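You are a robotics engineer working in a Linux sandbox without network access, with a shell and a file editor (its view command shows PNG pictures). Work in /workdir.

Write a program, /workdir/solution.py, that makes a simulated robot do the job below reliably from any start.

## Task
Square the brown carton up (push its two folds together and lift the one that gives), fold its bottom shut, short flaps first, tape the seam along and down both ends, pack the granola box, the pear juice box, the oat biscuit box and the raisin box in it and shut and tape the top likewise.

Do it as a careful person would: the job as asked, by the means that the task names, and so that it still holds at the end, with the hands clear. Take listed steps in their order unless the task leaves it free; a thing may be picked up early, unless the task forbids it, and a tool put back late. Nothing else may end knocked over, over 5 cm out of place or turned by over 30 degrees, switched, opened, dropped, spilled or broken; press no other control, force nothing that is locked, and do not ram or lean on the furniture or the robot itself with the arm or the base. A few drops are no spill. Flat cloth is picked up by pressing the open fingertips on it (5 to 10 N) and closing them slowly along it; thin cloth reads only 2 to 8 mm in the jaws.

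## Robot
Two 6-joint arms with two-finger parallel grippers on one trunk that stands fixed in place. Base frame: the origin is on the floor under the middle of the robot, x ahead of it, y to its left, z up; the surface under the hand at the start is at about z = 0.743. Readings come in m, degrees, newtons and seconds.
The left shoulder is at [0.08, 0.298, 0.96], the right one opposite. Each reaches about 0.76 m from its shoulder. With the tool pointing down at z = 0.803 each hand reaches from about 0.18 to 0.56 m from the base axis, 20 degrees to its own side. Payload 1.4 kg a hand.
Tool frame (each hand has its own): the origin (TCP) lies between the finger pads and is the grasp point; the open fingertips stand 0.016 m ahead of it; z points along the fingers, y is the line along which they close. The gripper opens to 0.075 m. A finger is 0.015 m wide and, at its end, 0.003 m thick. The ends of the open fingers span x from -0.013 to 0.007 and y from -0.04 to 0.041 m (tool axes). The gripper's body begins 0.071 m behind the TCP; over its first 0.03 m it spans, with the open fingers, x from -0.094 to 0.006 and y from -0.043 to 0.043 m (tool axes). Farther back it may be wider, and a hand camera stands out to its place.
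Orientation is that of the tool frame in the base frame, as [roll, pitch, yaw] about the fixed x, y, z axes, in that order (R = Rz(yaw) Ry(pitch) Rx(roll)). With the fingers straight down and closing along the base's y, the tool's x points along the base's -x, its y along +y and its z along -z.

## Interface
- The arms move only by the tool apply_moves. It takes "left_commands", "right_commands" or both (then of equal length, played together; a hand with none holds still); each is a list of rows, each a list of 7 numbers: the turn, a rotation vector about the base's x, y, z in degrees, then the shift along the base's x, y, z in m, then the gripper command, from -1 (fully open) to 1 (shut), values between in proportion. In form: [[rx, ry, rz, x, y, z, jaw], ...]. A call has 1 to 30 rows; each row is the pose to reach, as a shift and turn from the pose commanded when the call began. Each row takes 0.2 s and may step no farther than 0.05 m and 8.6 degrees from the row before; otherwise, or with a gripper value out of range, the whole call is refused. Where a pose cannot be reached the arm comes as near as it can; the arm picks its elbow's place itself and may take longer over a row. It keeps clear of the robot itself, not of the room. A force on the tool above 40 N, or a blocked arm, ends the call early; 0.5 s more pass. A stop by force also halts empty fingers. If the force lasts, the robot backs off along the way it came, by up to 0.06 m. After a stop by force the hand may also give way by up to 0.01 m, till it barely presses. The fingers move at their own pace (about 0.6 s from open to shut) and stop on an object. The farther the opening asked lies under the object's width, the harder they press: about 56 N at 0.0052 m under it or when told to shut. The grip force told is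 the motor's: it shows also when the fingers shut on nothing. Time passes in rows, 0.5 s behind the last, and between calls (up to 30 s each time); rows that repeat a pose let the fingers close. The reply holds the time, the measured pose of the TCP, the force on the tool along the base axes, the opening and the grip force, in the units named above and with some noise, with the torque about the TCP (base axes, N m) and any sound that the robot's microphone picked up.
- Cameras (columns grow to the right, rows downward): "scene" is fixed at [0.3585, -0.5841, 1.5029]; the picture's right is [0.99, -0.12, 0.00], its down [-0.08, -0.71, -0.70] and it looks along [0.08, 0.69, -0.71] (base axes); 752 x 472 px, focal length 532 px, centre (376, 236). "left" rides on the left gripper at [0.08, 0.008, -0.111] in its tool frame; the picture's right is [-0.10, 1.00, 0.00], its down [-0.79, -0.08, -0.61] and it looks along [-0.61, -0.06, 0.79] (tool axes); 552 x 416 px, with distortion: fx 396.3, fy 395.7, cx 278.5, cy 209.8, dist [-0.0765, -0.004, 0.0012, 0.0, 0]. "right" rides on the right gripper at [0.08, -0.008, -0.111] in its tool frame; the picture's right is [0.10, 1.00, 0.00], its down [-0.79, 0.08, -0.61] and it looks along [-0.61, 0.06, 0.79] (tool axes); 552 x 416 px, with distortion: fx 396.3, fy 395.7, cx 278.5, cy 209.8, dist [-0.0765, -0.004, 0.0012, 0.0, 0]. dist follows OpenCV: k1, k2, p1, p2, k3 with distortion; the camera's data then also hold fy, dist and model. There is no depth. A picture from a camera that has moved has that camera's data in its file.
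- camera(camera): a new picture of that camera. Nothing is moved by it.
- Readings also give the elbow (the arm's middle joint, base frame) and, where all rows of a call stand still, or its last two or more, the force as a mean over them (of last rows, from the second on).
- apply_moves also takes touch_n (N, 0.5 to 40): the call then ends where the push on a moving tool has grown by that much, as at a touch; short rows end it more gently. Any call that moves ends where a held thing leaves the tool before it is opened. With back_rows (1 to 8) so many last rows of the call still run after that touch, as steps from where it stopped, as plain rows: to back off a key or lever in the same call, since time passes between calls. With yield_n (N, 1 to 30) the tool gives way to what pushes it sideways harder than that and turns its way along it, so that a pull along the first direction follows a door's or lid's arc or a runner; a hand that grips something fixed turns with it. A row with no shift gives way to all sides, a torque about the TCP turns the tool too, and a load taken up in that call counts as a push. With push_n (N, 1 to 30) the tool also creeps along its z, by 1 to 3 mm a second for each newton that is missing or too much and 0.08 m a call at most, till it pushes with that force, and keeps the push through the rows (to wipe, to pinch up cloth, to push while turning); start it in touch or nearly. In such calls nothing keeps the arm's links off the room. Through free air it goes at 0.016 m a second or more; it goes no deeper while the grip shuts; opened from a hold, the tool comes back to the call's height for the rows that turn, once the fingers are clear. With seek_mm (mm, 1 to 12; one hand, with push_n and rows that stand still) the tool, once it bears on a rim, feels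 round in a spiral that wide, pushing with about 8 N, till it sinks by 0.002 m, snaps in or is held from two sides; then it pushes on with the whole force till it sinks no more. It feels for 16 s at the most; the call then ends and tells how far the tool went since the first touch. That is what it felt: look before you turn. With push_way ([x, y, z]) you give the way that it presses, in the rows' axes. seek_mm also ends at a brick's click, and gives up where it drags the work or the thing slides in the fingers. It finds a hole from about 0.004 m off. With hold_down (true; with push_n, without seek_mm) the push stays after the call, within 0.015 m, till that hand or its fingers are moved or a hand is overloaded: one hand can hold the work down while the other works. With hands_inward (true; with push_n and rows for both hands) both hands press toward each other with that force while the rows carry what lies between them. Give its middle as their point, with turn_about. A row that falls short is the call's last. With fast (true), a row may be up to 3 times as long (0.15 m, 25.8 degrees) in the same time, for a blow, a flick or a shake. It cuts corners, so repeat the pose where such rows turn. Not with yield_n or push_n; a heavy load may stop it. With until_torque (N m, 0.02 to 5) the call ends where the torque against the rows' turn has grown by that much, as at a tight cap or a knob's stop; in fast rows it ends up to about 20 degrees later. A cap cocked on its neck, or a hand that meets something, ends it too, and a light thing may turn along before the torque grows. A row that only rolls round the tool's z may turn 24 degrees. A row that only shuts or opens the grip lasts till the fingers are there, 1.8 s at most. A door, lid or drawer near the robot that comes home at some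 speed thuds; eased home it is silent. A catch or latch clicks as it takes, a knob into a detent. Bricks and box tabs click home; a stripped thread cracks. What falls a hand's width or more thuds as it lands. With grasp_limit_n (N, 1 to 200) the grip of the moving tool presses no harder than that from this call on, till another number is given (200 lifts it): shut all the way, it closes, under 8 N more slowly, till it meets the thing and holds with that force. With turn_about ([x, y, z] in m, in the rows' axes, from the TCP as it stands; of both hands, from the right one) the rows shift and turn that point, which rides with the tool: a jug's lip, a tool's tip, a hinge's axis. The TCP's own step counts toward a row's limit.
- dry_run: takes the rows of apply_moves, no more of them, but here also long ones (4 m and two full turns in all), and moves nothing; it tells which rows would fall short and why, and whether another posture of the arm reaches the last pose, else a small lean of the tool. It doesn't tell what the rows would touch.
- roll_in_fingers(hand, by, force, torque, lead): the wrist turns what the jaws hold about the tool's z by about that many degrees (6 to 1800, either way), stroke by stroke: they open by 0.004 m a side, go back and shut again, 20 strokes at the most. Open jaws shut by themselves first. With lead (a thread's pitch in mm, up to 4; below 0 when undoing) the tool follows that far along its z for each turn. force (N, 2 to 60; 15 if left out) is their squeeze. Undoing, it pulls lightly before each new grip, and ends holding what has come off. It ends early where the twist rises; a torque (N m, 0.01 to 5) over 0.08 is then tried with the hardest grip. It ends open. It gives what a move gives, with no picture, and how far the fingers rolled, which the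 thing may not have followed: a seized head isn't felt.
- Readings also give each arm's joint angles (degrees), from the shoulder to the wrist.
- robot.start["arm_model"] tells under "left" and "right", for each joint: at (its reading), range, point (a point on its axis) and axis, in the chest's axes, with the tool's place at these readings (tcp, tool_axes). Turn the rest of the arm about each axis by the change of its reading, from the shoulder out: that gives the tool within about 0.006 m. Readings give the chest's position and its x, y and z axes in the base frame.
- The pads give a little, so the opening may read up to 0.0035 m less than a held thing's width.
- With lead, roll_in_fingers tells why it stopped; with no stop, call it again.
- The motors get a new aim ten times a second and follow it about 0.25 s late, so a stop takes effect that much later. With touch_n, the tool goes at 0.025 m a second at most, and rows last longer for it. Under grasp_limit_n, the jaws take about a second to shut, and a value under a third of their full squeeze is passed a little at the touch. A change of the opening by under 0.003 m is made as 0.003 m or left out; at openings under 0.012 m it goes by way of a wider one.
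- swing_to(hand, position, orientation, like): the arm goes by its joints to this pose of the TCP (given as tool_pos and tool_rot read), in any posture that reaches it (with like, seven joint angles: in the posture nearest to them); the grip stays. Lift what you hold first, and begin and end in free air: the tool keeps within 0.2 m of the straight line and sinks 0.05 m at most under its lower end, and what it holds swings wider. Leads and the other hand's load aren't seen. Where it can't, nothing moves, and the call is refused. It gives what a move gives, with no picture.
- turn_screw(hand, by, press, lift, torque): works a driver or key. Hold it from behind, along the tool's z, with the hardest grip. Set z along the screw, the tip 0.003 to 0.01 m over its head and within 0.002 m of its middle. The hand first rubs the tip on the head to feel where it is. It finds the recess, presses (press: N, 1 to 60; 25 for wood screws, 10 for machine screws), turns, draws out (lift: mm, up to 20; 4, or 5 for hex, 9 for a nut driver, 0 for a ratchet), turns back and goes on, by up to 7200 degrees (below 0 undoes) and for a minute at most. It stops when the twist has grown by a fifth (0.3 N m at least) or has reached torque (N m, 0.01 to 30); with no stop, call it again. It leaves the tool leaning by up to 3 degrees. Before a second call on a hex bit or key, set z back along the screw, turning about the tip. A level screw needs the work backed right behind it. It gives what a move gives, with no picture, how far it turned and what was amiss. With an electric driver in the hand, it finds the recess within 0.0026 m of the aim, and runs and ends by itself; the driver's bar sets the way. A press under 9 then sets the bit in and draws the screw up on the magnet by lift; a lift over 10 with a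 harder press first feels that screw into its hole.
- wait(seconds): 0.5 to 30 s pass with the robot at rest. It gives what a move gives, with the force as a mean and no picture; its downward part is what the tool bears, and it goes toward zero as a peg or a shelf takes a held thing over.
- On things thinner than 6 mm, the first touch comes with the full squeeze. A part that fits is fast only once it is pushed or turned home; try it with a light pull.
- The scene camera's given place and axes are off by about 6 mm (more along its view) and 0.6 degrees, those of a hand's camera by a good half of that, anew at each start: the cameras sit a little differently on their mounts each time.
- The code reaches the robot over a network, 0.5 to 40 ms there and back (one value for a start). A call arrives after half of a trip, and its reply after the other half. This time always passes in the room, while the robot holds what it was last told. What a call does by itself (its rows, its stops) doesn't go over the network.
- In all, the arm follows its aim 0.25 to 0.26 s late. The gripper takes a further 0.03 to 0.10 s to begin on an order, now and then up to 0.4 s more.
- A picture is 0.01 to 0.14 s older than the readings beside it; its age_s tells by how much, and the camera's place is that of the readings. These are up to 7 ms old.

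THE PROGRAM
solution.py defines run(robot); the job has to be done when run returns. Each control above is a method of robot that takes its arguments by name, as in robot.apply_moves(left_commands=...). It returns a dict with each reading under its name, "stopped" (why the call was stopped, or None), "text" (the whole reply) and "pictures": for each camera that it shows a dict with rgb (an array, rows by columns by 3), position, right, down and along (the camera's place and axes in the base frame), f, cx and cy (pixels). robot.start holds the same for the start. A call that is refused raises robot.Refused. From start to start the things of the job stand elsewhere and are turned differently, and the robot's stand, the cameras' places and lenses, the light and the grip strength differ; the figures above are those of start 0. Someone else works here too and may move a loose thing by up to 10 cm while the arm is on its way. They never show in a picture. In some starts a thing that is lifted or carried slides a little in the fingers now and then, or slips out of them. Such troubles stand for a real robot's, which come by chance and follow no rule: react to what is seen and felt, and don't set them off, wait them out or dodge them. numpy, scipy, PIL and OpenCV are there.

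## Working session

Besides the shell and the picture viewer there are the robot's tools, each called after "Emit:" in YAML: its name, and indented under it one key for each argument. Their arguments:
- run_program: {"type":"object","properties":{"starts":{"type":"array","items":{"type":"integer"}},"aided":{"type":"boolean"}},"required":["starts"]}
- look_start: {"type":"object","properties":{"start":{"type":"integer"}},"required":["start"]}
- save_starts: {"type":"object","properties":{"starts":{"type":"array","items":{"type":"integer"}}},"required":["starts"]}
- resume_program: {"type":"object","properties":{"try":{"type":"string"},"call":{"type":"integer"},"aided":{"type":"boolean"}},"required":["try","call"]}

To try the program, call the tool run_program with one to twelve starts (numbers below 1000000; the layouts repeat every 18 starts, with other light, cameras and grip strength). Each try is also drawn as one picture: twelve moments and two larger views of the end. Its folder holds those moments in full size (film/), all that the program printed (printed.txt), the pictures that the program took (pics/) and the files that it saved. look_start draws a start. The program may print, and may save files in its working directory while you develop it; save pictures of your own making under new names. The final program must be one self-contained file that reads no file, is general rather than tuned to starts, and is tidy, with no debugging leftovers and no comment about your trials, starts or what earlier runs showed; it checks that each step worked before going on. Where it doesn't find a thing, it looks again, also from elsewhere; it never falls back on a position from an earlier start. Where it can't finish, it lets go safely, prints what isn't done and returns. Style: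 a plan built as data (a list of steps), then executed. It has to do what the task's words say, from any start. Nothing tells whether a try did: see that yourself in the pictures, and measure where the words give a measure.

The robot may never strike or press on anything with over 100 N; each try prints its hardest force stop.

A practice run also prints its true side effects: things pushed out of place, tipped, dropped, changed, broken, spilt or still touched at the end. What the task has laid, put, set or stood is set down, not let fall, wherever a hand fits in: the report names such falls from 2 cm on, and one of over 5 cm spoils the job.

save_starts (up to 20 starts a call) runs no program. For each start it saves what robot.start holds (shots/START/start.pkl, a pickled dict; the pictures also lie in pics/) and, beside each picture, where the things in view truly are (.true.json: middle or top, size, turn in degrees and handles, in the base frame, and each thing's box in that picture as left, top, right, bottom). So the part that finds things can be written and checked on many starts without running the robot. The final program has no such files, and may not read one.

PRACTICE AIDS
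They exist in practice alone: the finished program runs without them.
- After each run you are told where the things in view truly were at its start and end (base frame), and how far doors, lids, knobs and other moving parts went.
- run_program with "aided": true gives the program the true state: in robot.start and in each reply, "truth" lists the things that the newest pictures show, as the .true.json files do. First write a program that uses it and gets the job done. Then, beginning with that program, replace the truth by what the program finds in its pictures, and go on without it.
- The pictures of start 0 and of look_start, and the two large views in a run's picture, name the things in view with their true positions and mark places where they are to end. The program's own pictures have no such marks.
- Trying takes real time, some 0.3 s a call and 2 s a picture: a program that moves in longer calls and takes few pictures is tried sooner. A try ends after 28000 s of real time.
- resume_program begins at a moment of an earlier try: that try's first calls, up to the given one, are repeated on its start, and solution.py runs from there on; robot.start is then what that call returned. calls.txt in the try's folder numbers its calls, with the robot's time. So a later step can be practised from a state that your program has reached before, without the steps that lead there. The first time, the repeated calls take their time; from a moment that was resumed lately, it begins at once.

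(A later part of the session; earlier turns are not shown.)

```bash
cd /workdir && cat src/c_view.py src/d_things.py
```

```text
# ---------------------------------------------------------------- pictures

# Outlines of the two fingers in the left hand's picture, shut and fully open.
FINGERS_SHUT = np.array([[(283, 160), (268, 205), (190, 315), (185, 350), (292, 350)],
                         [(283, 160), (298, 205), (378, 315), (392, 350), (288, 350)]])
FINGERS_OPEN = np.array([[(175, 180), (148, 215), (40, 325), (25, 350), (182, 350)],
                         [(387, 160), (420, 200), (530, 290), (552, 350), (405, 350)]])
TO_TONES = np.array([[0.35, 0.45, 0.2], [1, -1, 0], [0, 1, -1]], np.float32)


class View:
    """A picture with its camera. Its tones are logarithms: brightness, red over green, green over blue."""

    def __init__(self, camera, picture, opening=0.0, balls=None):
        self.camera, self.balls = camera, balls
        self.place = vec(*picture['position'])
        self.axes = unit(np.array([picture[k] for k in ('right', 'down', 'along')], float)).T
        self.focal = vec(picture['f'], picture.get('fy', picture['f']))
        self.middle = vec(picture['cx'], picture['cy']) - 0.5
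        self.k1, self.k2 = picture.get('dist', (0, 0))[:2]
        smooth = cv2.GaussianBlur(np.asarray(picture['rgb'], np.float32), (0, 0), 0.8)
        self.tones = np.log(smooth + 10) @ TO_TONES.T
        self.free = np.ones(smooth.shape[:2], np.uint8)
        if camera in SIDE:
            self.free[342:] = 0
            for finger in FINGERS_SHUT + (FINGERS_OPEN - FINGERS_SHUT) * opening / FULL_OPENING:
                outline = np.int32([(278 + (u - 278) * SIDE[camera], v) for u, v in finger])
                cv2.fillPoly(self.free, [outline], 0)
                cv2.polylines(self.free, [outline], True, 0, 26)

    def pose(self, error):
        """The camera's place and axes with an error (turn, shift; in its own axes) taken into account."""
        pivot = vec(0, -0.005, 0.137) * (self.camera in SIDE)
        axes = self.axes @ from_rotvec(error[:3])
        return self.place + self.axes @ (pivot + error[3:]) - axes @ pivot, axes

    def correct(self, error):
        self.place, self.axes = self.pose(error)

    def project(self, points, error=None):
        place, axes = (self.place, self.axes) if error is None else self.pose(error)
        local = (points - place) @ axes
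        xy = local[..., :2] / np.maximum(local[..., 2:], 0.01)
        r = np.minimum(np.sum(xy ** 2, axis=-1, keepdims=True), 2.5)
        return self.middle + self.focal * xy * (1 + self.k1 * r + self.k2 * r * r)

    def at_height(self, pixels, z):
        """Where the rays through pixels meet a level plane."""
        xy = seen = (pixels - self.middle) / self.focal
        for _ in range(4):
            r = np.sum(xy ** 2, axis=-1, keepdims=True)
            xy = seen / (1 + self.k1 * r + self.k2 * r * r)
        rays = xy @ self.axes[:, :2].T + self.axes[:, 2]
        return self.place + rays * (z - self.place[2]) / np.minimum(rays[..., 2:], -0.02)

    def shows(self, points):
        """Which points lie in the picture and are not hidden by the robot."""
        flat = points.reshape(-1, 3)
        u, v = np.rint(np.clip(self.project(flat), -9, 9999)).astype(int).T
        rows, columns = self.free.shape
        shown = (u > 2) & (v > 2) & (u < columns - 3) & (v < rows - 3)
        shown[shown] = self.free[v[shown], u[shown]]
        if self.balls is not None:
            rays, centres = flat[shown] - self.place, self.balls[:, :3] - self.place
            length = np.linalg.norm(rays, axis=1, keepdims=True)
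            along = rays / length @ centres.T
            hit = np.sum(centres ** 2, axis=1) - along ** 2 < (self.balls[:, 3] + 0.012) ** 2
            shown[shown] = ~np.any(hit & (along > 0) & (along < length), axis=1)
        return shown.reshape(points.shape[:-1])


def sample(image, pixels):
    return cv2.remap(image, np.float32(pixels), None, cv2.INTER_LINEAR, borderMode=cv2.BORDER_REPLICATE)


def panel(corner, side, other_side):
    return np.array([corner, corner + side, corner + side + other_side, corner + other_side])


def behind(panels, eye, points, margin=0.004):
    """Which points are hidden from the eye by one of the rectangular panels."""
    corner, a, b = panels[:, 0], panels[:, 1] - panels[:, 0], panels[:, 3] - panels[:, 0]
    normal, rays = np.cross(a, b), points - eye
    share = np.sum((corner - eye) * normal, axis=1) / (rays @ normal.T + 1e-15)
    hit = eye + rays[:, None] * share[..., None] - corner
    inside = [np.abs(np.sum(hit * side, axis=-1) / np.sum(side * side, axis=-1) - 0.5) < 0.5 for side in (a, b)]
    ahead = (1 - share) * np.linalg.norm(rays, axis=1, keepdims=True) > margin
    return np.any(inside[0] & inside[1] & (share > 0) & ahead, axis=1)


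class Edges:
    """Short pieces of the panels' edges that a view shows, each with the steps in tone found across it."""

    def __init__(self, view, panels, error, likeness, reach):
        self.view = view
        starts, ends = panels.reshape(-1, 3), np.roll(panels, -1, axis=1).reshape(-1, 3)
        length = np.linalg.norm(view.project(starts, error) - view.project(ends, error), axis=1)
        count = np.clip(np.rint(length / 20), 1, 9).astype(int) * (length > 7)
        edge = np.repeat(np.arange(len(count)), count)
        share = np.concatenate([(np.arange(n) + 0.5) / max(n, 1) for n in count])
        spread = share[:, None] + np.linspace(-0.4, 0.4, 7) / count[edge, None]
        points = starts[edge, None] + (ends - starts)[edge, None] * spread[..., None]
        moved = copy.copy(view)
        moved.correct(error)
        probes = points[:, ::3].reshape(-1, 3)
        seen = (moved.shows(probes) & ~behind(panels, moved.place, probes)).reshape(-1, 3).all(axis=1)
        middles = points[:, 3]
        twin = np.triu(np.linalg.norm(middles[:, None] - middles, axis=-1) < 0.003, 1)
        seen &= ~np.any(twin & seen[:, None], axis=0)
        self.edge, self.share = edge[seen], share[seen]
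        self.normal, self.found, self.weight = np.zeros((0, 2)), np.zeros((0, 4)), np.zeros((0, 4))
        if seen.any():
            self.search(moved.project(points[seen]), moved.project(panels.mean(axis=1))[self.edge // 4], likeness, reach)

    def search(self, pixels, inner, likeness, reach):
        way = pixels[:, -1] - pixels[:, 0]
        normal = way[:, ::-1] * (1, -1) / np.linalg.norm(way, axis=1, keepdims=True)
        self.normal = normal * np.where(np.sum(normal * (pixels[:, 3] - inner), axis=1) < 0, -1, 1)[:, None]
        offsets = np.arange(-reach - 4, reach + 5)
        grid = (pixels[:, :, None] + self.normal[:, None, None] * offsets[:, None]).reshape(-1, len(offsets), 2)
        tones = sample(self.view.tones, grid).reshape(len(pixels), 7, -1, 3).mean(axis=1)
        free = sample(self.view.free, grid).reshape(len(pixels), 7, -1).min(axis=1)[:, 4:-4]
        step = np.linalg.norm((tones[:, 4:-2] + tones[:, 5:-1] - tones[:, 2:-4] - tones[:, 1:-5]) * (0.5, 1, 1), axis=-1)
        before, here, after = step[:, :-2], step[:, 1:-1], step[:, 2:]
        weight = (here > before) * (here >= after) * free * here ** 2 / (here ** 2 + 0.16 ** 2)
        weight = weight * (0.15 + 0.85 * likeness(tones[:, 1:-7]))
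        exact = offsets[4:-4] + np.clip(0.5 * (after - before) / np.maximum(2 * here - before - after, 1e-6), -0.5, 0.5)
        best = np.argsort(-weight, axis=1)[:, :4]
        self.weight = np.take_along_axis(weight, best, axis=1)
        self.found = np.take_along_axis(exact, best, axis=1) + np.sum(pixels[:, 3] * self.normal, axis=1, keepdims=True)

    def expected(self, panels, error):
        start, end = panels.reshape(-1, 3)[self.edge], np.roll(panels, -1, axis=1).reshape(-1, 3)[self.edge]
        return np.sum(self.view.project(start + (end - start) * self.share[:, None], error) * self.normal, axis=1)


@dataclass
class Fit:
    values: np.ndarray      # the model's parameters
    errors: np.ndarray      # the pose error of each view
    support: float          # the share of the expected edges that were found
    evidence: float         # how many pieces of edge were found


def agree(slopes, found, weight, trials, blurs):
    """Pull trial solutions toward the nearest steps in tone; gives the best one and how well each piece fits."""
    for blur in blurs:
        miss = found - (trials @ slopes.T)[..., None]
        match = weight * np.exp(-0.5 * (miss / blur) ** 2)
        total = match.sum(axis=-1)
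        score = np.log(0.25 + np.minimum(total, 1)).sum(axis=1) - 0.5 * np.sum(trials ** 2, axis=1)
        keep = np.argsort(-score)[:24]
        trust = match[keep] / (0.25 + total[keep, :, None]) / blur ** 2
        normal = (slopes.T * trust.sum(axis=-1)[:, None]) @ slopes + np.eye(slopes.shape[1])
        trials = np.linalg.solve(normal, (np.sum(trust * found, axis=-1) @ slopes)[..., None])[..., 0]
    return trials[0], np.minimum(total[keep[0]], 1)


def fit_model(views, model, start, doubt, view_doubt, likeness):
    """Fit model(values) -> panels to the edges in views, along with the views' own pose errors.

    doubt is the standard deviation of each value; view_doubt maps unit unknowns to the views' errors.
    """
    count = len(start)
    scale = linalg.block_diag(np.diag(doubt), view_doubt)
    origin = np.r_[start, np.zeros(6 * len(views))]
    nudges = np.r_[np.asarray(doubt) * 0.01 + 1e-9, np.tile(np.repeat([0.01, 1e-4], 3), len(views))]
    unknown, match = np.zeros(scale.shape[1]), np.zeros(1)
    for reach, tries, blurs in ((36, 500, (9, 8, 7, 6, 5, 4, 3, 2.5, 2, 2)), (14, 60, (5, 4, 3, 2, 1.5, 1.5)),
                                (5, 0, (2, 1.5, 1.5))):
        x = origin + scale @ unknown
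        panels, errors = model(x[:count]), x[count:].reshape(-1, 6)
        edges = [Edges(view, panels, error, likeness, reach) for view, error in zip(views, errors)]
        now = [e.expected(panels, error) for e, error in zip(edges, errors)]
        if sum(map(len, now)) < 4:
            return Fit(x[:count], errors, 0.0, 0.0)
        nudged = [model(x[:count] + nudge) for nudge in np.diag(nudges[:count])]
        by_value = np.vstack([np.array([e.expected(p, error) - n for p in nudged]).T
                              for e, error, n in zip(edges, errors, now)])
        by_error = linalg.block_diag(*[np.array([e.expected(panels, error + d) - n for d in np.diag(nudges[-6:])]).T
                                       for e, error, n in zip(edges, errors, now)])
        slopes = np.hstack([by_value, by_error]) / nudges @ scale
        found = np.vstack([e.found for e in edges]) + (slopes @ unknown - np.concatenate(now))[:, None]
        scatter = np.random.default_rng(0).normal(0, reach / 36, (tries, len(unknown)))
        unknown, match = agree(slopes, found, np.vstack([e.weight for e in edges]),
                               np.vstack([unknown, unknown + scatter]), blurs)
    x = origin + scale @ unknown
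    return Fit(x[:count], x[count:].reshape(-1, 6), float(match.mean()), float(match.sum()))

# ---------------------------------------------------------------- the things and how they look

LENGTH, WIDTH, HEIGHT, FLAP = 0.244, 0.174, 0.101, 0.085     # the carton, between its creases
CARD = 0.0035
FLAT, GUN, LEAFLET = 'flat carton', 'tape gun', 'leaflet'
BOXES = ['granola box', 'pear juice box', 'oat biscuit box', 'raisin box']
SIZE = {'granola box': vec(0.095, 0.055, 0.036), 'pear juice box': vec(0.09, 0.05, 0.036),
        'oat biscuit box': vec(0.10, 0.052, 0.03), 'raisin box': vec(0.07, 0.048, 0.024),
        FLAT: vec(0.41, 0.27, 0.013), GUN: vec(0.307, 0.125, 0.058), LEAFLET: vec(0.42, 0.193, 0.265)}
# Parts of the gun as it lies on its side: x runs from the handle to the head, y toward the roll.
HANDLE, HANDLE_SIZE = vec(-0.09, -0.0185, 0.029), vec(0.125, 0.022, 0.026)
ROLL, ROLL_RADIUS, HUB_RADIUS = vec(0.032, 0.0075, 0.029), 0.055, 0.037
ROLLER, ROLLER_RADIUS = vec(0.141, -0.05, 0.029), 0.0125
# Lowest and highest tones, measured from the tone of the table.
COLOUR = {'table': [(-0.45, -0.06, -0.075), (0.3, 0.075, 0.1)],
          'card': [(-1.9, 0.08, 0.05), (0.0, 0.36, 0.5)],
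          FLAT: [(-0.85, 0.11, 0.12), (-0.1, 0.27, 0.38)],
          GUN: [(-2, 0.5, -0.18), (0.3, 2, 0.2)],
          'granola box': [(-2, 0.2, 0.66), (0.3, 0.6, 2)],
          'pear juice box': [(-2, -1, 0.1), (0.3, -0.16, 2)],
          'oat biscuit box': [(-2, -1, -1), (0.3, -0.15, -0.32)],
          'raisin box': [(-2, 0.22, -1.2), (0.3, 1.2, -0.24)]}


def looks_like(name, tones):
    low, high = COLOUR[name]
    return np.all((tones > low) & (tones < high), axis=-1)


def cuboid(block):
    """The top and the four sides of a block."""
    x, y, z = (block.R * block.size).T
    low = block.centre - (x + y + z) / 2
    return np.array([panel(low + z, x, y), panel(low, x, z), panel(low, y, z), panel(low + y, x, z), panel(low + x, y, z)])


def rim(centre, radius):
    """A level circle, made of narrow panels."""
    corners = [centre + 1.01 * radius * Rz(a)[:, 0] for a in np.linspace(0, 360, 17)]
    return np.array([panel(a, b - a, 0.0005 * np.cross(UP, unit(b - a))) for a, b in zip(corners, corners[1:])])


@dataclass
class Thing:
    """Something that lies on the table; place is the middle of its underside."""
    name: str
    place: np.ndarray
    yaw: float

    def at(self, local):
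        return self.place + local @ Rz(self.yaw).T

    def blocks(self):
        size, R = SIZE[self.name], Rz(self.yaw)
        if self.name == GUN:
            return [Block(self.at(HANDLE), R, HANDLE_SIZE), Block(self.at(ROLL), R, vec(0.1, 0.1, 0.058)),
                    Block(self.at(ROLLER + vec(-0.025, 0.015, 0)), R, vec(0.075, 0.055, 0.058))]
        if self.name == LEAFLET:
            return [Block(self.at(vec(0, -0.02, 0.13)), R @ Rx(-30), vec(0.42, 0.01, 0.305)),
                    Block(self.at(vec(0, 0.04, 0.07)), R, vec(0.36, 0.11, 0.14))]
        return [Block(self.at(UP * size / 2), R, size)]

    def panels(self):
        if self.name == FLAT:
            return self.at(np.array([panel(vec(-0.205, -0.132, 0.007), vec(0.166, 0, 0.005), 0.264 * EY),
                                     panel(vec(-0.033, -0.1355, 0.013), 0.236 * EX, 0.271 * EY)]))
        if self.name == LEAFLET:
            return self.at(panel(vec(-0.21, -0.0965, 0.003), 0.42 * EX, vec(0, 0.153, 0.26)))[None]
        if self.name == GUN:
            rims = [rim(self.at(ROLL + 0.025 * UP), radius) for radius in (ROLL_RADIUS, HUB_RADIUS)]
            return np.concatenate([cuboid(self.blocks()[0]), *rims])
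        return cuboid(self.blocks()[0])

    def covers(self, points, margin=0.0):
        """Which points of the plan lie on the thing's coloured parts."""
        local = ((points - self.place) @ Rz(self.yaw))[..., :2]
        if self.name == GUN:
            return (np.all(np.abs(local - HANDLE[:2]) < HANDLE_SIZE[:2] / 2 + 0.005 + margin, axis=-1)
                    | (np.linalg.norm(local - ROLL[:2], axis=-1) < HUB_RADIUS + margin))
        return np.all(np.abs(local) < SIZE[self.name][:2] / 2 + margin, axis=-1)


CELL = 0.005
PLAN = np.stack(np.meshgrid(np.arange(-0.1, 1.15, CELL), np.arange(-1.0, 0.9, CELL), 0.0, indexing='ij'), axis=-1)[:, :, 0]


def top_view(views, name, z):
    """For each cell of the plan at height z, the share of the views that see a colour there, and their number."""
    cells = PLAN + z * UP
    votes, count = np.zeros((2, *PLAN.shape[:2]), np.float32)
    for view in views:
        shown = view.shows(cells)
        votes += shown * looks_like(name, sample(view.tones, view.project(cells)))
        count += shown
    return votes / np.maximum(count, 1), count


def best_overlay(name, inside, around, z, yaws):
    """The thing laid where its outline best separates the map `inside` from the map `around`."""
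    half = int(np.linalg.norm(SIZE[name][:2]) / 2 / CELL) + 6
    local = PLAN[:2 * half + 1, :2 * half + 1] - PLAN[half, half]
    results = []
    for yaw in yaws:
        thing = Thing(name, ZERO, yaw)
        body = thing.covers(local)
        border = thing.covers(local, 0.025) & ~body
        score = (cv2.filter2D(inside, -1, np.float32(body / body.sum() - 0.5 * border / border.sum()))
                 + cv2.filter2D(around, -1, np.float32(0.5 * border / border.sum() - 0.5 * body / body.sum())))
        results.append((score.max(), Thing(name, PLAN.reshape(-1, 3)[score.argmax()] + z * UP, yaw)))
    return max(results, key=lambda result: result[0])


def table_top(evidence, z):
    """The rectangle of the plan that holds the most evidence of being table."""
    points, weights = PLAN[::2, ::2].reshape(-1, 3), evidence[::2, ::2].ravel()
    marks, results = np.arange(-1.5, 1.5, 0.01), []
    for yaw in range(-44, 46):
        local = points @ Rz(yaw)
        middle = np.average(local, axis=0, weights=weights > 0.5)
        spans = [(middle[0] - 0.15, middle[0] + 0.05), None]
        for axis in (1, 0, 1):
            band = (local[:, 1 - axis] > spans[1 - axis][0]) & (local[:, 1 - axis] < spans[1 - axis][1])
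            total = np.r_[0, np.cumsum(np.histogram(local[band, axis], marks, weights=weights[band] - 0.02)[0])]
            end = np.argmax(total - np.minimum.accumulate(total))
            begin = end - np.argmin(total[end::-1])
            spans[axis] = marks[begin], marks[end]
        results.append((total[end] - total[begin], yaw, np.array(spans + [(z - 0.2, z)])))
    _, yaw, spans = max(results, key=lambda result: result[0])
    return Block(Rz(yaw) @ spans.mean(axis=1), Rz(yaw), spans[:, 1] - spans[:, 0])


def patches(view, name, z):
    """Patches of a box's colour that lie on the table: (area, pixel, whether all of it is in view), largest first."""
    mask = cv2.morphologyEx(np.uint8(looks_like(name, view.tones)) * view.free, cv2.MORPH_OPEN, np.ones((2, 2)))
    count, labels = cv2.connectedComponents(cv2.dilate(mask, np.ones((11, 11))))
    found, table = [], looks_like('table', view.tones)
    for label in np.argsort(-np.bincount(labels[mask > 0], minlength=count))[:min(count - 1, 6)]:
        hull = cv2.convexHull(np.argwhere((labels == label) & (mask > 0))[:, ::-1])[:, 0]
        ground = view.at_height(hull, z)
        area = cv2.contourArea(np.float32(ground[:, :2]))
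        ring = ground.mean(axis=0) + np.array([Rz(a)[:, 0] for a in range(0, 360, 10)]) * 0.085
        on_table = sample(np.uint8(table), view.project(ring)[None])[0][view.shows(ring)]
        if 0.0006 < area < 0.016 and on_table.sum() > 0.25 * len(on_table) and ground[:, 0].mean() < 0.95:
            whole = view.shows(view.at_height(hull + 3 * np.sign(hull - hull.mean(axis=0)), z)).all()
            found.append((area, (hull.min(axis=0) + hull.max(axis=0)) / 2, whole))
    return sorted(found, key=lambda patch: -patch[0])


class Eyes:
    """The three cameras, with what has been learnt of their colour cast and their pose errors."""

    def __init__(self):
        self.white = {camera: np.zeros(3, np.float32) for camera in ('scene', *SIDE)}
        self.error = {camera: np.zeros(6) for camera in self.white}

    def adjust(self, view):
        view.tones -= self.white[view.camera]
        view.correct(self.error[view.camera])
        return view

    @staticmethod
    def doubt(views, shared=0.0):
        """Each view's pose is a little off on its own; `shared` adds the error that a camera has in all its views."""
        own = [np.repeat((1.6, 0.003) if view.camera in SIDE else (0.15, 0.002), 3) for view in views]
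        columns = [np.diag(np.concatenate(own))]
        for camera in sorted({view.camera for view in views}) if shared else ():
            size = shared * np.repeat((3.0, 0.002) if camera in SIDE else (0.45, 0.0045), 3)
            columns.append(np.vstack([np.diag(size) * (view.camera == camera) for view in views]))
        return np.hstack(columns)

    def learn_white(self, views, z):
        cells = PLAN[80:170:2, 100:260:2].reshape(-1, 3) + z * UP
        for camera in self.white:
            tones = np.vstack([sample(view.tones, view.project(cells)[None])[0][view.shows(cells)]
                               for view in views if view.camera == camera])
            if len(tones) > 100:
                low, high = np.percentile(tones[:, 0], (78, 96))
                self.white[camera] = np.median(tones[(tones[:, 0] >= low) & (tones[:, 0] <= high)], axis=0)
        for view in views:
            view.tones -= self.white[view.camera]

    def align_on_boxes(self, views, z):
        """Rough places of the boxes, and rough errors of the views, from the middles of their colours."""
        sightings = [(i, name, *found[0][1:]) for i, view in enumerate(views) for name in BOXES
                     if (found := patches(view, name, z + 0.02))]
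        names = [name for name in BOXES if any(s[1] == name for s in sightings)]
        first = [np.median([views[i].at_height(pixel, z + 0.02)[:2] for i, n, pixel, _ in sightings if n == name], axis=0)
                 for name in names]
        doubt = self.doubt(views, 1.0)

        def split(x):
            return (dict(zip(names, np.c_[x[doubt.shape[1]:].reshape(-1, 2), [z] * len(names)])),
                    (doubt @ x[:doubt.shape[1]]).reshape(-1, 6))

        def misses(x):
            places, errors = split(x)
            off = np.array([(views[i].project(places[name] + 0.02 * UP, errors[i]) - pixel) / (4 if whole else 20)
                            for i, name, pixel, whole in sightings]).ravel()
            return np.r_[off / (1 + off ** 2 / 4) ** 0.35, x[:doubt.shape[1]]]

        start = np.r_[np.zeros(doubt.shape[1]), np.ravel(first)]
        return split(optimize.least_squares(misses, start, x_scale='jac', max_nfev=15).x)

    def fit_things(self, views, things, spread=(0.01, 4.0), rise=0.001, shared=0.0):
        """Things moved to where their edges are seen; they rise or sink together."""
        def moved(x):
            return [Thing(t.name, t.place + vec(dx, dy, x[0]), t.yaw + turn)
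                    for t, (dx, dy, turn) in zip(things, x[1:].reshape(-1, 3))]

        fit = fit_model(views, lambda x: np.concatenate([t.panels() for t in moved(x)]), np.zeros(1 + 3 * len(things)),
                        [rise] + [spread[0], spread[0], spread[1]] * len(things), self.doubt(views, shared),
                        lambda tones: ~looks_like('table', np.maximum(tones, (-0.4, -9, -9))))
        return moved(fit.values), fit

    def best_of(self, views, guesses, spread):
        results = [self.fit_things(views, [guess], spread) for guess in guesses]
        things, fit = max(results, key=lambda result: result[1].evidence * result[1].support)
        return things[0], fit

    def survey(self, views, z):
        """Everything on the table, and the table's outline; learns the cameras' errors on the way."""
        self.learn_white(views, z)
        places, rough = self.align_on_boxes(views, z)
        for view, error in zip(views, rough):
            view.correct(error)
        things = []
        for name, place in places.items():
            near = sorted((v for v in views if v.shows(place)), key=lambda v: np.linalg.norm(v.place - place))[:4]
            if near:
                things.append(self.best_of(near, [Thing(name, place, yaw) for yaw in range(0, 180, 30)], (0.008, 10))[0])
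        bare = top_view(views, 'table', z)[0]
        score, flat = best_overlay(FLAT, top_view(views, FLAT, z + 0.01)[0], bare, z, range(-160, 20, 4))
        if score > 0.5:
            things.append(self.best_of(views, [flat, replace(flat, yaw=flat.yaw + 180)], (0.01, 3))[0])
        if not things:
            return {}, None
        things, fit = self.fit_things(views, things, (0.005, 2), 0.006, 0.3)
        z = things[0].place[2]
        for view, error in zip(views, fit.errors):
            view.correct(error)
        for camera in self.error:
            self.error[camera] = np.mean([e for v, e in zip(views, rough + fit.errors) if v.camera == camera], axis=0)
        bare, seen = top_view(views, 'table', z)
        score, gun = best_overlay(GUN, top_view(views, GUN, z + 0.047)[0], 0 * bare, z, range(0, 360, 6))
        if score > 0.3:
            things.append(self.best_of(views, [gun], (0.008, 5))[0])
        known = np.any([thing.covers(PLAN, 0.0 if thing.name == FLAT else 0.03) for thing in things], axis=0)
        table = table_top(np.where(known, 0.3, (2 * bare - 1) * np.minimum(seen, 2) / 2), z)
        strange = np.float32((1 - bare) * (seen > 0) * ~known * (table.distance(PLAN + table.centre * UP) < -0.015))
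        score, leaflet = best_overlay(LEAFLET, strange, bare, z, heading(table.R[:, 0]) - vec(82, 90, 98))
        if score > 0.2:
            guesses = [replace(leaflet, place=leaflet.at(vec(x, y, 0))) for x in (-0.06, 0, 0.06) for y in (-0.04, 0)]
            things.append(self.best_of(views, guesses, (0.02, 5))[0])
        return {thing.name: thing for thing in things}, table
```

```bash
cd /workdir && cat src/e_carton.py src/f_bench.py src/g_shift.py src/h_square.py
```

```text
# ---------------------------------------------------------------- the carton

WALLS = {'near': 180, 'far': 0, 'left': 90, 'right': -90}       # where each wall faces, in the carton's axes
LONG_FLAPS = ('near', 'far')
FOLDED_FLAT = -88.0


@dataclass
class Carton:
    """The carton's own x runs across it, y along its seam and z toward the end that is being closed."""
    place: np.ndarray             # on the table, under the middle of its body
    yaw: float = 0.0              # 0 with the seam running from the robot's right to its left
    tip: float = -90.0            # 0 with that end up, -90 with it toward the robot, -180 with it down
    skew: float = FOLDED_FLAT     # 0 when it is square
    based: bool = False           # whether the other end is taped shut
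    flaps: dict = field(default_factory=lambda: dict.fromkeys(WALLS, 0.0))     # 0 open, 90 shut

    @property
    def flat(self):
        return self.skew < -80

    @property
    def R(self):
        return Rz(self.yaw) @ Ry(self.tip)

    @property
    def centre(self):
        below = HEIGHT / 2 + (CARD / 2 if self.based and self.tip >= -90 else FLAP)
        across = WIDTH / 2 * cos(self.skew) + CARD / 2
        return self.place + UP * (below * abs(cos(self.tip)) + across * abs(sin(self.tip)))

    def at(self, x, y, z):
        return self.centre + turned(self.R, vec(x, y, z))

    def folded(self, **angles):
        return replace(self, flaps={**self.flaps, **angles})

    def toward(self, goal, shift, turn):
        return replace(self, place=self.place + (goal.place - self.place) * shift,
                       yaw=self.yaw + (goal.yaw - self.yaw) * turn, tip=self.tip + (goal.tip - self.tip) * turn)

    def wall(self, name):
        """In the carton's axes: a wall's middle, its normal, half its breadth, and the way to its upper crease."""
        if name in LONG_FLAPS:
            side = cos(WALLS[name])
            return side * WIDTH / 2 * Rz(self.skew)[:, 0], side * EX, LENGTH / 2 * EY, HEIGHT / 2 * UP
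        along, out, _ = Rz(self.skew).T
        return SIDE[name] * LENGTH / 2 * EY, SIDE[name] * out, WIDTH / 2 * along, (HEIGHT / 2 - CARD) * UP

    def on_flap(self, name, angle, radius, along=0.0):
        """A point on the outside of a flap that stands at an angle, and the flap's normal."""
        middle, out, half, up = self.wall(name)
        normal = out * cos(angle) + UP * sin(angle)
        local = middle + up + unit(half) * along + (UP * cos(angle) - out * sin(angle)) * radius + normal * CARD / 2
        return self.centre + self.R @ local, self.R @ normal

    def panels(self):
        """For each wall: itself, its flap at the end being closed, and its other flap."""
        parts = []
        for name, angle in self.flaps.items():
            middle, out, half, up = self.wall(name)
            crease = half - 0.003 * unit(half)
            parts += [panel(middle - half - up, 2 * half, 2 * up),
                      panel(middle - crease + up, 2 * crease, FLAP * (UP * cos(angle) - out * sin(angle))),
                      panel(middle - crease - up, 2 * crease, -FLAP * (out if self.based else UP))]
        return self.centre + np.array(parts) @ self.R.T

    def blocks(self, solid=True):
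        if self.flat:
            return [replace(Thing(FLAT, self.place, self.yaw - 90).blocks()[0], touchable=True)]
        blocks = [Block(self.centre, self.R, vec(WIDTH * cos(self.skew), LENGTH, HEIGHT), True)] if solid else []
        for a, b, c, d in self.panels():
            x, y = unit(b - a), unit(d - a)
            blocks.append(Block((a + c) / 2, np.array([x, y, np.cross(x, y)]).T, vec(norm(b - a), norm(d - a), CARD), True))
        return blocks

    def half_extent(self):
        """Half the size of its footprint, across and along the seam."""
        across = HEIGHT / 2 + FLAP if self.tip == -90 else WIDTH / 2
        return vec(across, LENGTH / 2 + WIDTH / 2 * abs(sin(self.skew)), 0)

    def footprint(self):
        return Block(self.place, Rz(self.yaw), 2 * self.half_extent() + UP)

    def outline(self):
        x, y = combinations(np.linspace(-1, 1, 7), np.linspace(-1, 1, 11))
        return self.place + turned(Rz(self.yaw), vec(x, y, 0) * self.half_extent())

    def fitted(self, views, doubt, view_doubt):
        """The carton moved and folded to where its edges are seen; doubt is for place, yaw, skew and flaps."""
        def changed(x):
            return replace(self, place=self.place + x[:3], yaw=self.yaw + x[3], skew=self.skew + x[4],
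                           flaps={name: angle + by for (name, angle), by in zip(self.flaps.items(), x[5:])})

        place, yaw, skew, flaps = doubt
        fit = fit_model(views, lambda x: changed(x).panels(), np.zeros(9), [place, place, 0.002, yaw, skew] + [flaps] * 4,
                        view_doubt, lambda tones: looks_like('card', tones))
        return changed(fit.values), fit


# ---------------------------------------------------------------- the bench: what is where

NOMINAL_TABLE = 0.74
CAMERAS = ('left', 'right', 'scene')
SURVEY_AZIMUTHS = [(50, 45), (20, 15), (-10, -20), (-35, -55), (-60, -85), (-42, 30)]


class Bench:
    """The robot, its eyes and what they have found."""

    def __init__(self, api):
        self.robot, self.eyes = Robot(api), Eyes()
        self.things, self.table, self.carton, self.gun_home = {}, None, None, None
        self.z = NOMINAL_TABLE
        self.stations, self.packed = {}, {}

    def surroundings(self, *without):
        """Blocks for the table and the things on it, apart from the carton."""
        top = Block(vec(0.5, 0, self.z - 0.25), np.eye(3), vec(3, 3, 0.5), touchable=True)
        return [top] + [block for name, thing in self.things.items() if name not in without for block in thing.blocks()]

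    def obstacles(self, *without):
        return self.surroundings(*without) + (self.carton.blocks() if self.carton else [])

    def view(self, camera):
        robot = self.robot
        balls = [np.c_[arm.balls(arm.q)[:2]] for hand, arm in robot.arms.items() if hand != camera]
        opening = robot.opening(camera) if camera in SIDE else 0.0
        return self.eyes.adjust(View(camera, robot.picture(camera), opening, np.vstack(balls)))

    def trust_camera(self, hand, error):
        """A hand's camera is off because the hand is: from now on, aim the hand accordingly."""
        camera_axes = np.array([[-0.10, -0.79, -0.61], [1.0, -0.08, -0.06], [0.0, -0.61, 0.79]])
        mirror = vec(1, SIDE[hand], 1)[:, None] * vec(SIDE[hand], 1, 1)
        self.robot.arms[hand].twist = from_rotvec(camera_axes * mirror @ error[:3])

    def lookout(self, hand, target, aside=0.0):
        """A pose high above the table from which a hand's camera sees the target past its fingers."""
        azimuth = heading(target - ARM_BASE[hand]) + aside
        aims = self.robot.arms[hand].aim_at(vec(azimuth, -15, np.arange(72, 114, 3), 85, 0, 0))
        sight = unit(target - aims.p - aims.R @ CAMERA)
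        return aims[np.argmax(np.sum(sight * (aims.R @ vec(-0.48, 0, 0.88)), axis=-1))]

    def survey(self):
        """Look the whole table over, and learn how the cameras and the hands are off."""
        robot, views = self.robot, []
        self.eyes, aside = Eyes(), robot.random.uniform(-5, 5)
        for hand in SIDE:
            self.trust_camera(hand, self.eyes.error[hand])
        for azimuths in SURVEY_AZIMUTHS:
            robot.travel(self.obstacles(), 0.0, **{hand: robot.arms[hand].aim_at(vec(azimuth + aside, -8, 103, 85, 0, 0))
                                                   for hand, azimuth in zip(SIDE, azimuths)})
            views += [self.view(hand) for hand in SIDE] + [self.view('scene') for _ in range(azimuths[1] in (45, -85))]
        things, self.table = self.eyes.survey(views, self.z)
        missing = [name for name in (FLAT, GUN, *BOXES) if name not in things]
        if missing:
            raise Failed(f'not found: {", ".join(missing)}')
        flat = things.pop(FLAT)
        self.things, self.z, self.gun_home = things, flat.place[2], things[GUN]
        self.carton = Carton(flat.place, wrap(flat.yaw + 90))
        for hand in SIDE:
            self.trust_camera(hand, self.eyes.error[hand])

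    def fit_carton(self, views, guess, doubt):
        if not guess.flat:
            return guess.fitted(views, doubt, self.eyes.doubt(views))
        (flat,), fit = self.eyes.fit_things(views, [Thing(FLAT, guess.place, guess.yaw - 90)], doubt[:2])
        return replace(guess, place=flat.place, yaw=flat.yaw + 90), fit

    def glance(self, doubt, guesses=None, flaps=()):
        """Find the carton in pictures taken from where the hands are; the flaps named may stand at any angle."""
        def best(*attempts):
            results.extend(self.fit_carton(views, *attempt) for attempt in attempts)
            return max(results, key=lambda result: result[1].evidence * result[1].support)

        views, results = [self.view(camera) for camera in CAMERAS], []
        guesses = guesses or [self.carton]
        carton, fit = best(*((guess, doubt) for guess in guesses))
        if fit.support < (0.6 if carton.flat else 0.45):
            carton, fit = best(*((replace(guesses[0], place=guesses[0].place + vec(x, y, 0), yaw=guesses[0].yaw + turn),
                                  (0.025, 10, *doubt[2:]))
                                 for x, y, turn in itertools.product((-0.07, 0, 0.07), (-0.07, 0, 0.07), (-20, 0, 20))))
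        for name in flaps:
            carton, fit = best(*((carton.folded(**{name: angle}), (0.004, 1, 1, 5)) for angle in np.arange(-15.0, 91, 15)))
        if fit.support < 0.38:
            raise Failed('the carton does not look as expected')
        self.carton = replace(carton, place=carton.place * LEVEL + self.z * UP)
        return views, fit

    def look(self, doubt=(0.02, 6, 2, 6), guesses=None, flaps=()):
        """Draw both hands back and find the carton."""
        self.robot.travel(self.obstacles(), FULL_OPENING, **{hand: self.lookout(hand, self.carton.centre) for hand in SIDE})
        return self.glance(doubt, guesses, flaps)

    def find(self, name, hand):
        """Find a thing in a picture from where a hand is."""
        views = [self.view(hand), self.view('scene')]
        (thing,), fit = self.eyes.fit_things(views, [self.things[name]], (0.012, 6))
        self.things[name] = replace(thing, place=thing.place * LEVEL + self.z * UP)
        print('   find', name, round(fit.support, 2), errs_of(self))
        return self.things[name]


# ---------------------------------------------------------------- moving the carton between two fingertips

ENOUGH = 0.02       # room to spare beyond which one posture is as good as another


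def side_of(carton, bearing):
    """Where a fingertip meets the side of the carton that faces a bearing, and which way it pushes."""
    height = 0.0 if carton.flat else carton.centre[2] - carton.place[2] + 0.02 * abs(cos(carton.tip))
    return (carton.place + Rz(carton.yaw) @ (direction(bearing) * carton.half_extent()) + height * UP,
            -direction(carton.yaw + bearing))


def two_tip_hold(bench, path, bearing):
    """The best way for both hands to hold the carton along a path, the left one on the side facing a bearing."""
    robot, stages, least = bench.robot, [{} for _ in path], 1.0
    swivel, dip, roll, share = combinations(range(-90, 91, 30), (25, 40, 55, 70, 85), range(-90, 91, 30), (0, 0.5, 1))
    for hand, facing in (('left', bearing), ('right', bearing + 180)):
        tests = []
        for carton, stage in zip(path, stages):
            spot, inward = side_of(carton, facing)
            azimuth = path[0].yaw + facing + 180 + swivel + share * (carton.yaw - path[0].yaw)
            other = robot.arms['left'].joints(stage['left'])[0] if stage else None
            tests.append((Aim(spot, slant(azimuth, dip, roll), inward), bench.surroundings() + carton.blocks(), other))
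        ends = [(aims.shifted(0.03 * (UP - aims.force)), *rest) for aims, *rest in (tests[0], tests[-1])]
        spare = robot.comfort(hand, tests + ends, 0.0)
        # A tip that leans into its push rises as the wrist gives, and would slip over a flat carton.
        awkward = np.abs(cos(swivel) * sin(2 * dip)) / 100 if path[0].flat else np.abs(dip - 50) / 30000
        best = np.argmax(np.minimum(spare, ENOUGH) - awkward - np.abs(swivel) / 30000)
        least = min(least, spare[best])
        for stage, (aims, *_) in zip(stages, tests):
            stage[hand] = aims[best]
    return least, stages


def miss_between(carton, goal):
    return norm((carton.place - goal.place) * LEVEL) + 0.003 * abs(carton.yaw - goal.yaw)


def plan_shift(bench, goal):
    """The path that brings the carton nearest to the goal in one hold, and the hands' aims along it."""
    start, things = bench.carton, bench.surroundings()[1:]
    spots = [replace(goal, place=goal.place + vec(x, y, 0)) for x, y in ((0, 0), (-0.06, 0), (-0.1, 0.06))]
    paths = [[start.toward(spot, shift * min(1, k * haste), turn * k ** haste) for k in np.linspace(0, 1, 5)]
             for spot in spots for shift, turn, haste in zip(*combinations((1, 0.5), (1, 0.65, 0.35, 0), (1, 2)))]
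    options = []
    for path in sorted(paths, key=lambda path: miss_between(path[-1], goal)):
        gaps = [distance_to(things, carton.outline() + 0.01 * UP).min() for carton in path]
        if (min(gaps) < min(0.008, gaps[0] - 0.003) or bench.table.distance(path[-1].place - 0.1 * UP) > -0.07
                or miss_between(path[-1], goal) > 0.9 * miss_between(start, goal)):
            continue
        for bearing in (90, 0, 180) if start.flat or start.tip != -90 else (90,):
            options.append((*two_tip_hold(bench, path, bearing), path))
            if options[-1][0] > 0.012:
                return options[-1][1:]
    if not options or max(option[0] for option in options) < 0:
        raise Failed('there is no way to slide the carton')
    return max(options, key=lambda option: option[0])[1:]


def each(stage, change):
    return {hand: change(aim) for hand, aim in stage.items()}


def land_on_table(bench, stage):
    """Bring shut fingertips down on the table; gives how far above their aims they come to rest."""
    robot = bench.robot
    robot.travel(bench.obstacles(), 0.0, **each(stage, lambda aim: aim.shifted(0.06 * UP)))
    robot.move(rest=0, **each(stage, lambda aim: aim.shifted(0.022 * UP)))
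    robot.move(step=0.005, rest=2, **each(stage, lambda aim: aim.shifted(-0.006 * UP)))
    return {hand: (robot.place(hand) - aim.p) * UP for hand, aim in stage.items()}


def shift_carton(bench, goal, tolerance=0.03):
    """Slide and turn the carton on the table until it is at the goal."""
    robot = bench.robot
    for _ in range(5):
        if miss_between(bench.carton, goal) < tolerance:
            return
        stages, path = plan_shift(bench, replace(bench.carton, place=goal.place, yaw=goal.yaw))
        flat = bench.carton.flat
        beside = each(stages[0], lambda aim: aim.shifted(-0.028 * aim.force))
        if flat:
            rise = land_on_table(bench, beside)
            stages = [{hand: aim.shifted(rise[hand], aim.force) for hand, aim in stage.items()} for stage in stages]
        else:
            robot.travel(bench.obstacles(), 0.0, **beside)
        squeeze, press = (7, 3 * UP) if flat else (3.5, ZERO)
        held = [each(stage, lambda aim: replace(aim, force=squeeze * aim.force - press)) for stage in stages]
        robot.follow([each(stages[0], lambda aim: replace(aim, force=-press)), held[0]], step=0.005)
        bench.carton = path[-1]
        robot.follow(held[1:], step=0.014, rest=2)
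        robot.move(step=0.012, **each(stages[-1], lambda aim: aim.shifted(-0.03 * aim.force)))
        robot.move(rest=0, **each(stages[-1], lambda aim: aim.shifted(0.03 * (UP - aim.force))))
        bench.look()
    raise Failed('the carton does not stay where it is slid')


# ---------------------------------------------------------------- squaring the carton and turning it

PADDLE = vec(0.006, 0, 0.012)      # the narrow side of the shut fingertips


def at_folds(flat, wall, force=0.0, gap=0.0):
    """Aims at both folds of a carton that lay flat, once its right wall has risen by an angle."""
    R = Rz(flat.yaw)
    left = flat.place + R @ vec(0, 0.207 + gap, 0)
    right = flat.place + R @ vec(0, -0.037 - gap - 0.17 * cos(wall), 0.17 * sin(wall))
    push = unit(left - right) * force
    paddle = Rx(max(-25, 8 - 0.35 * wall)) @ Ry(-0.15 * wall) @ slant(0.2 * max(0, wall - 60) - 75, 90)
    return {'left': Aim(left, R @ slant(-65, 42, -70), -push * LEVEL - 3 * UP * (gap == 0)),
            'right': Aim(right - 0.006 * UP * min(1, wall / 8), R @ paddle, push - 2 * UP * (gap + wall == 0), PADDLE)}


def spring_open(bench, flat):
    """Push the folds together and lift the right one until the carton gives."""
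    robot = bench.robot
    rise = land_on_table(bench, at_folds(flat, 0, gap=0.028))

    def stages(*schedule):
        raw = [(wall, at_folds(flat, wall, force)) for wall, force in schedule]
        return [{hand: aim.shifted(rise[hand] * (hand == 'left' or wall == 0), aim.force) for hand, aim in stage.items()}
                for wall, stage in raw]

    robot.follow(stages(*((0, force) for force in (0, 1, 2, 3, 5, 8))), step=0.005)
    for lift, force in ((8, 30), (12, 33), (16, 36)):
        robot.follow(stages((lift, 10), (lift, force - 10), (lift, force - 5), (lift, force - 2), (lift, force)), step=0.01, rest=3)
        robot.follow(stages((lift + 4, force - 4), (lift + 8, force - 10), (lift + 14, 15), (36, 10)), step=0.012)
        if norm(robot.place('left') - robot.place('right')) < 0.408:
            robot.follow(stages((42, 8), (50, 7), (60, 6), (70, 5), (80, 5), (90, 5), (100, 4)), step=0.012)
            bench.carton = replace(flat, place=flat.place + 0.085 * Rz(flat.yaw)[:, 1], skew=10.0)
            return
        robot.follow(stages((20, 10), (0, 8)), step=0.012)
    raise Failed('the carton does not give')


def set_creases(bench, carton, wall, seconds):
    """Push the lying carton's right wall past upright and hold it, so that it springs back to square."""
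    robot, leftward = bench.robot, Rz(carton.yaw)[:, 1]

    def paddle(angle, slide, force=ZERO):
        flat = replace(carton, place=carton.place + leftward * (slide - 0.085 - WIDTH / 2 * sin(carton.skew)))
        return replace(at_folds(flat, angle)['right'], force=force)

    slide = 0.04 * (wall - 105) / 35
    robot.move(right=[paddle(105 + (wall - 105) * k ** 1.2, slide * k, -7 * UP) for k in np.linspace(0, 1, 5)],
               step=0.012, rest=round(5 * seconds))
    robot.move(right=[paddle(angle, slide) for angle in np.linspace(wall - 5, 70, 5)], step=0.02)
    robot.move(right=robot.aim('right').shifted(0.03 * UP - 0.05 * leftward))
    bench.carton = replace(carton, place=carton.place + leftward * (slide - WIDTH / 2 * sin(carton.skew)), skew=0.0)
    bench.look((0.02, 6, 6, 2), [replace(bench.carton, skew=skew) for skew in (0.0, -15.0)])


def square_up(bench):
    robot = bench.robot
    if bench.carton.flat:
        shift_carton(bench, bench.stations['squaring'])
        spring_open(bench, bench.carton)
        away = Rz(bench.carton.yaw)[:, 1]
        robot.move(left=[robot.aim('left').shifted(by) for by in (0.02 * away + 0.01 * UP, 0.05 * away + 0.07 * UP, 0.15 * away + 0.18 * UP)])
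        set_creases(bench, bench.carton, 140, 5)


def flap_pinch(carton, pitch, out=0.0):
    """The right hand's aim for pinching the far long flap; its fingers are pitched as if the carton were."""
    return Aim(carton.at(WIDTH / 2, 0.06, HEIGHT / 2 + FLAP - 0.022 + out),
               Rz(carton.yaw) @ Ry(pitch) @ Rx(-30) @ Rz(-90), point=ZERO)


def stand_up(bench):
    """Lift the lying carton by its upper flap until it stands with that end up."""
    robot, lying = bench.robot, bench.carton
    station = bench.stations['folding']
    standing = replace(lying, place=station.place, yaw=station.yaw, tip=0.0)
    robot.travel(bench.obstacles(), 0.05, right=flap_pinch(lying, 110, 0.05).shifted(0.008 * UP))
    robot.move(right=flap_pinch(lying, 103), step=0.015)
    robot.grip(right=0.0)
    if not 0.001 < robot.opening('right') < 0.01:
        raise Failed('the flap is not between the fingers')
    start, end = flap_pinch(lying, 103), flap_pinch(standing, 169)
    arc = []
    for k in np.linspace(0.125, 1, 8):
        p = (start.p + (end.p - 0.027 * standing.R[:, 0] - start.p) * k * k) * LEVEL
        height = (end.p[2] - bench.z) * sin(70 * k) + WIDTH * cos(70 * k)
        arc.append(replace(start.toward(end, k), p=p + (bench.z + height) * UP))
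    robot.move(right=arc, turn=5, step=0.02, rest=0)
    bench.carton = standing
    robot.move(right=end.shifted(-0.007 * standing.R[:, 0]), step=0.008, rest=2)
    robot.grip(right=0.05)
    robot.move(right=flap_pinch(standing, 160).shifted(standing.R @ vec(-0.027, -0.05, 0.06)))
    bench.look()
```

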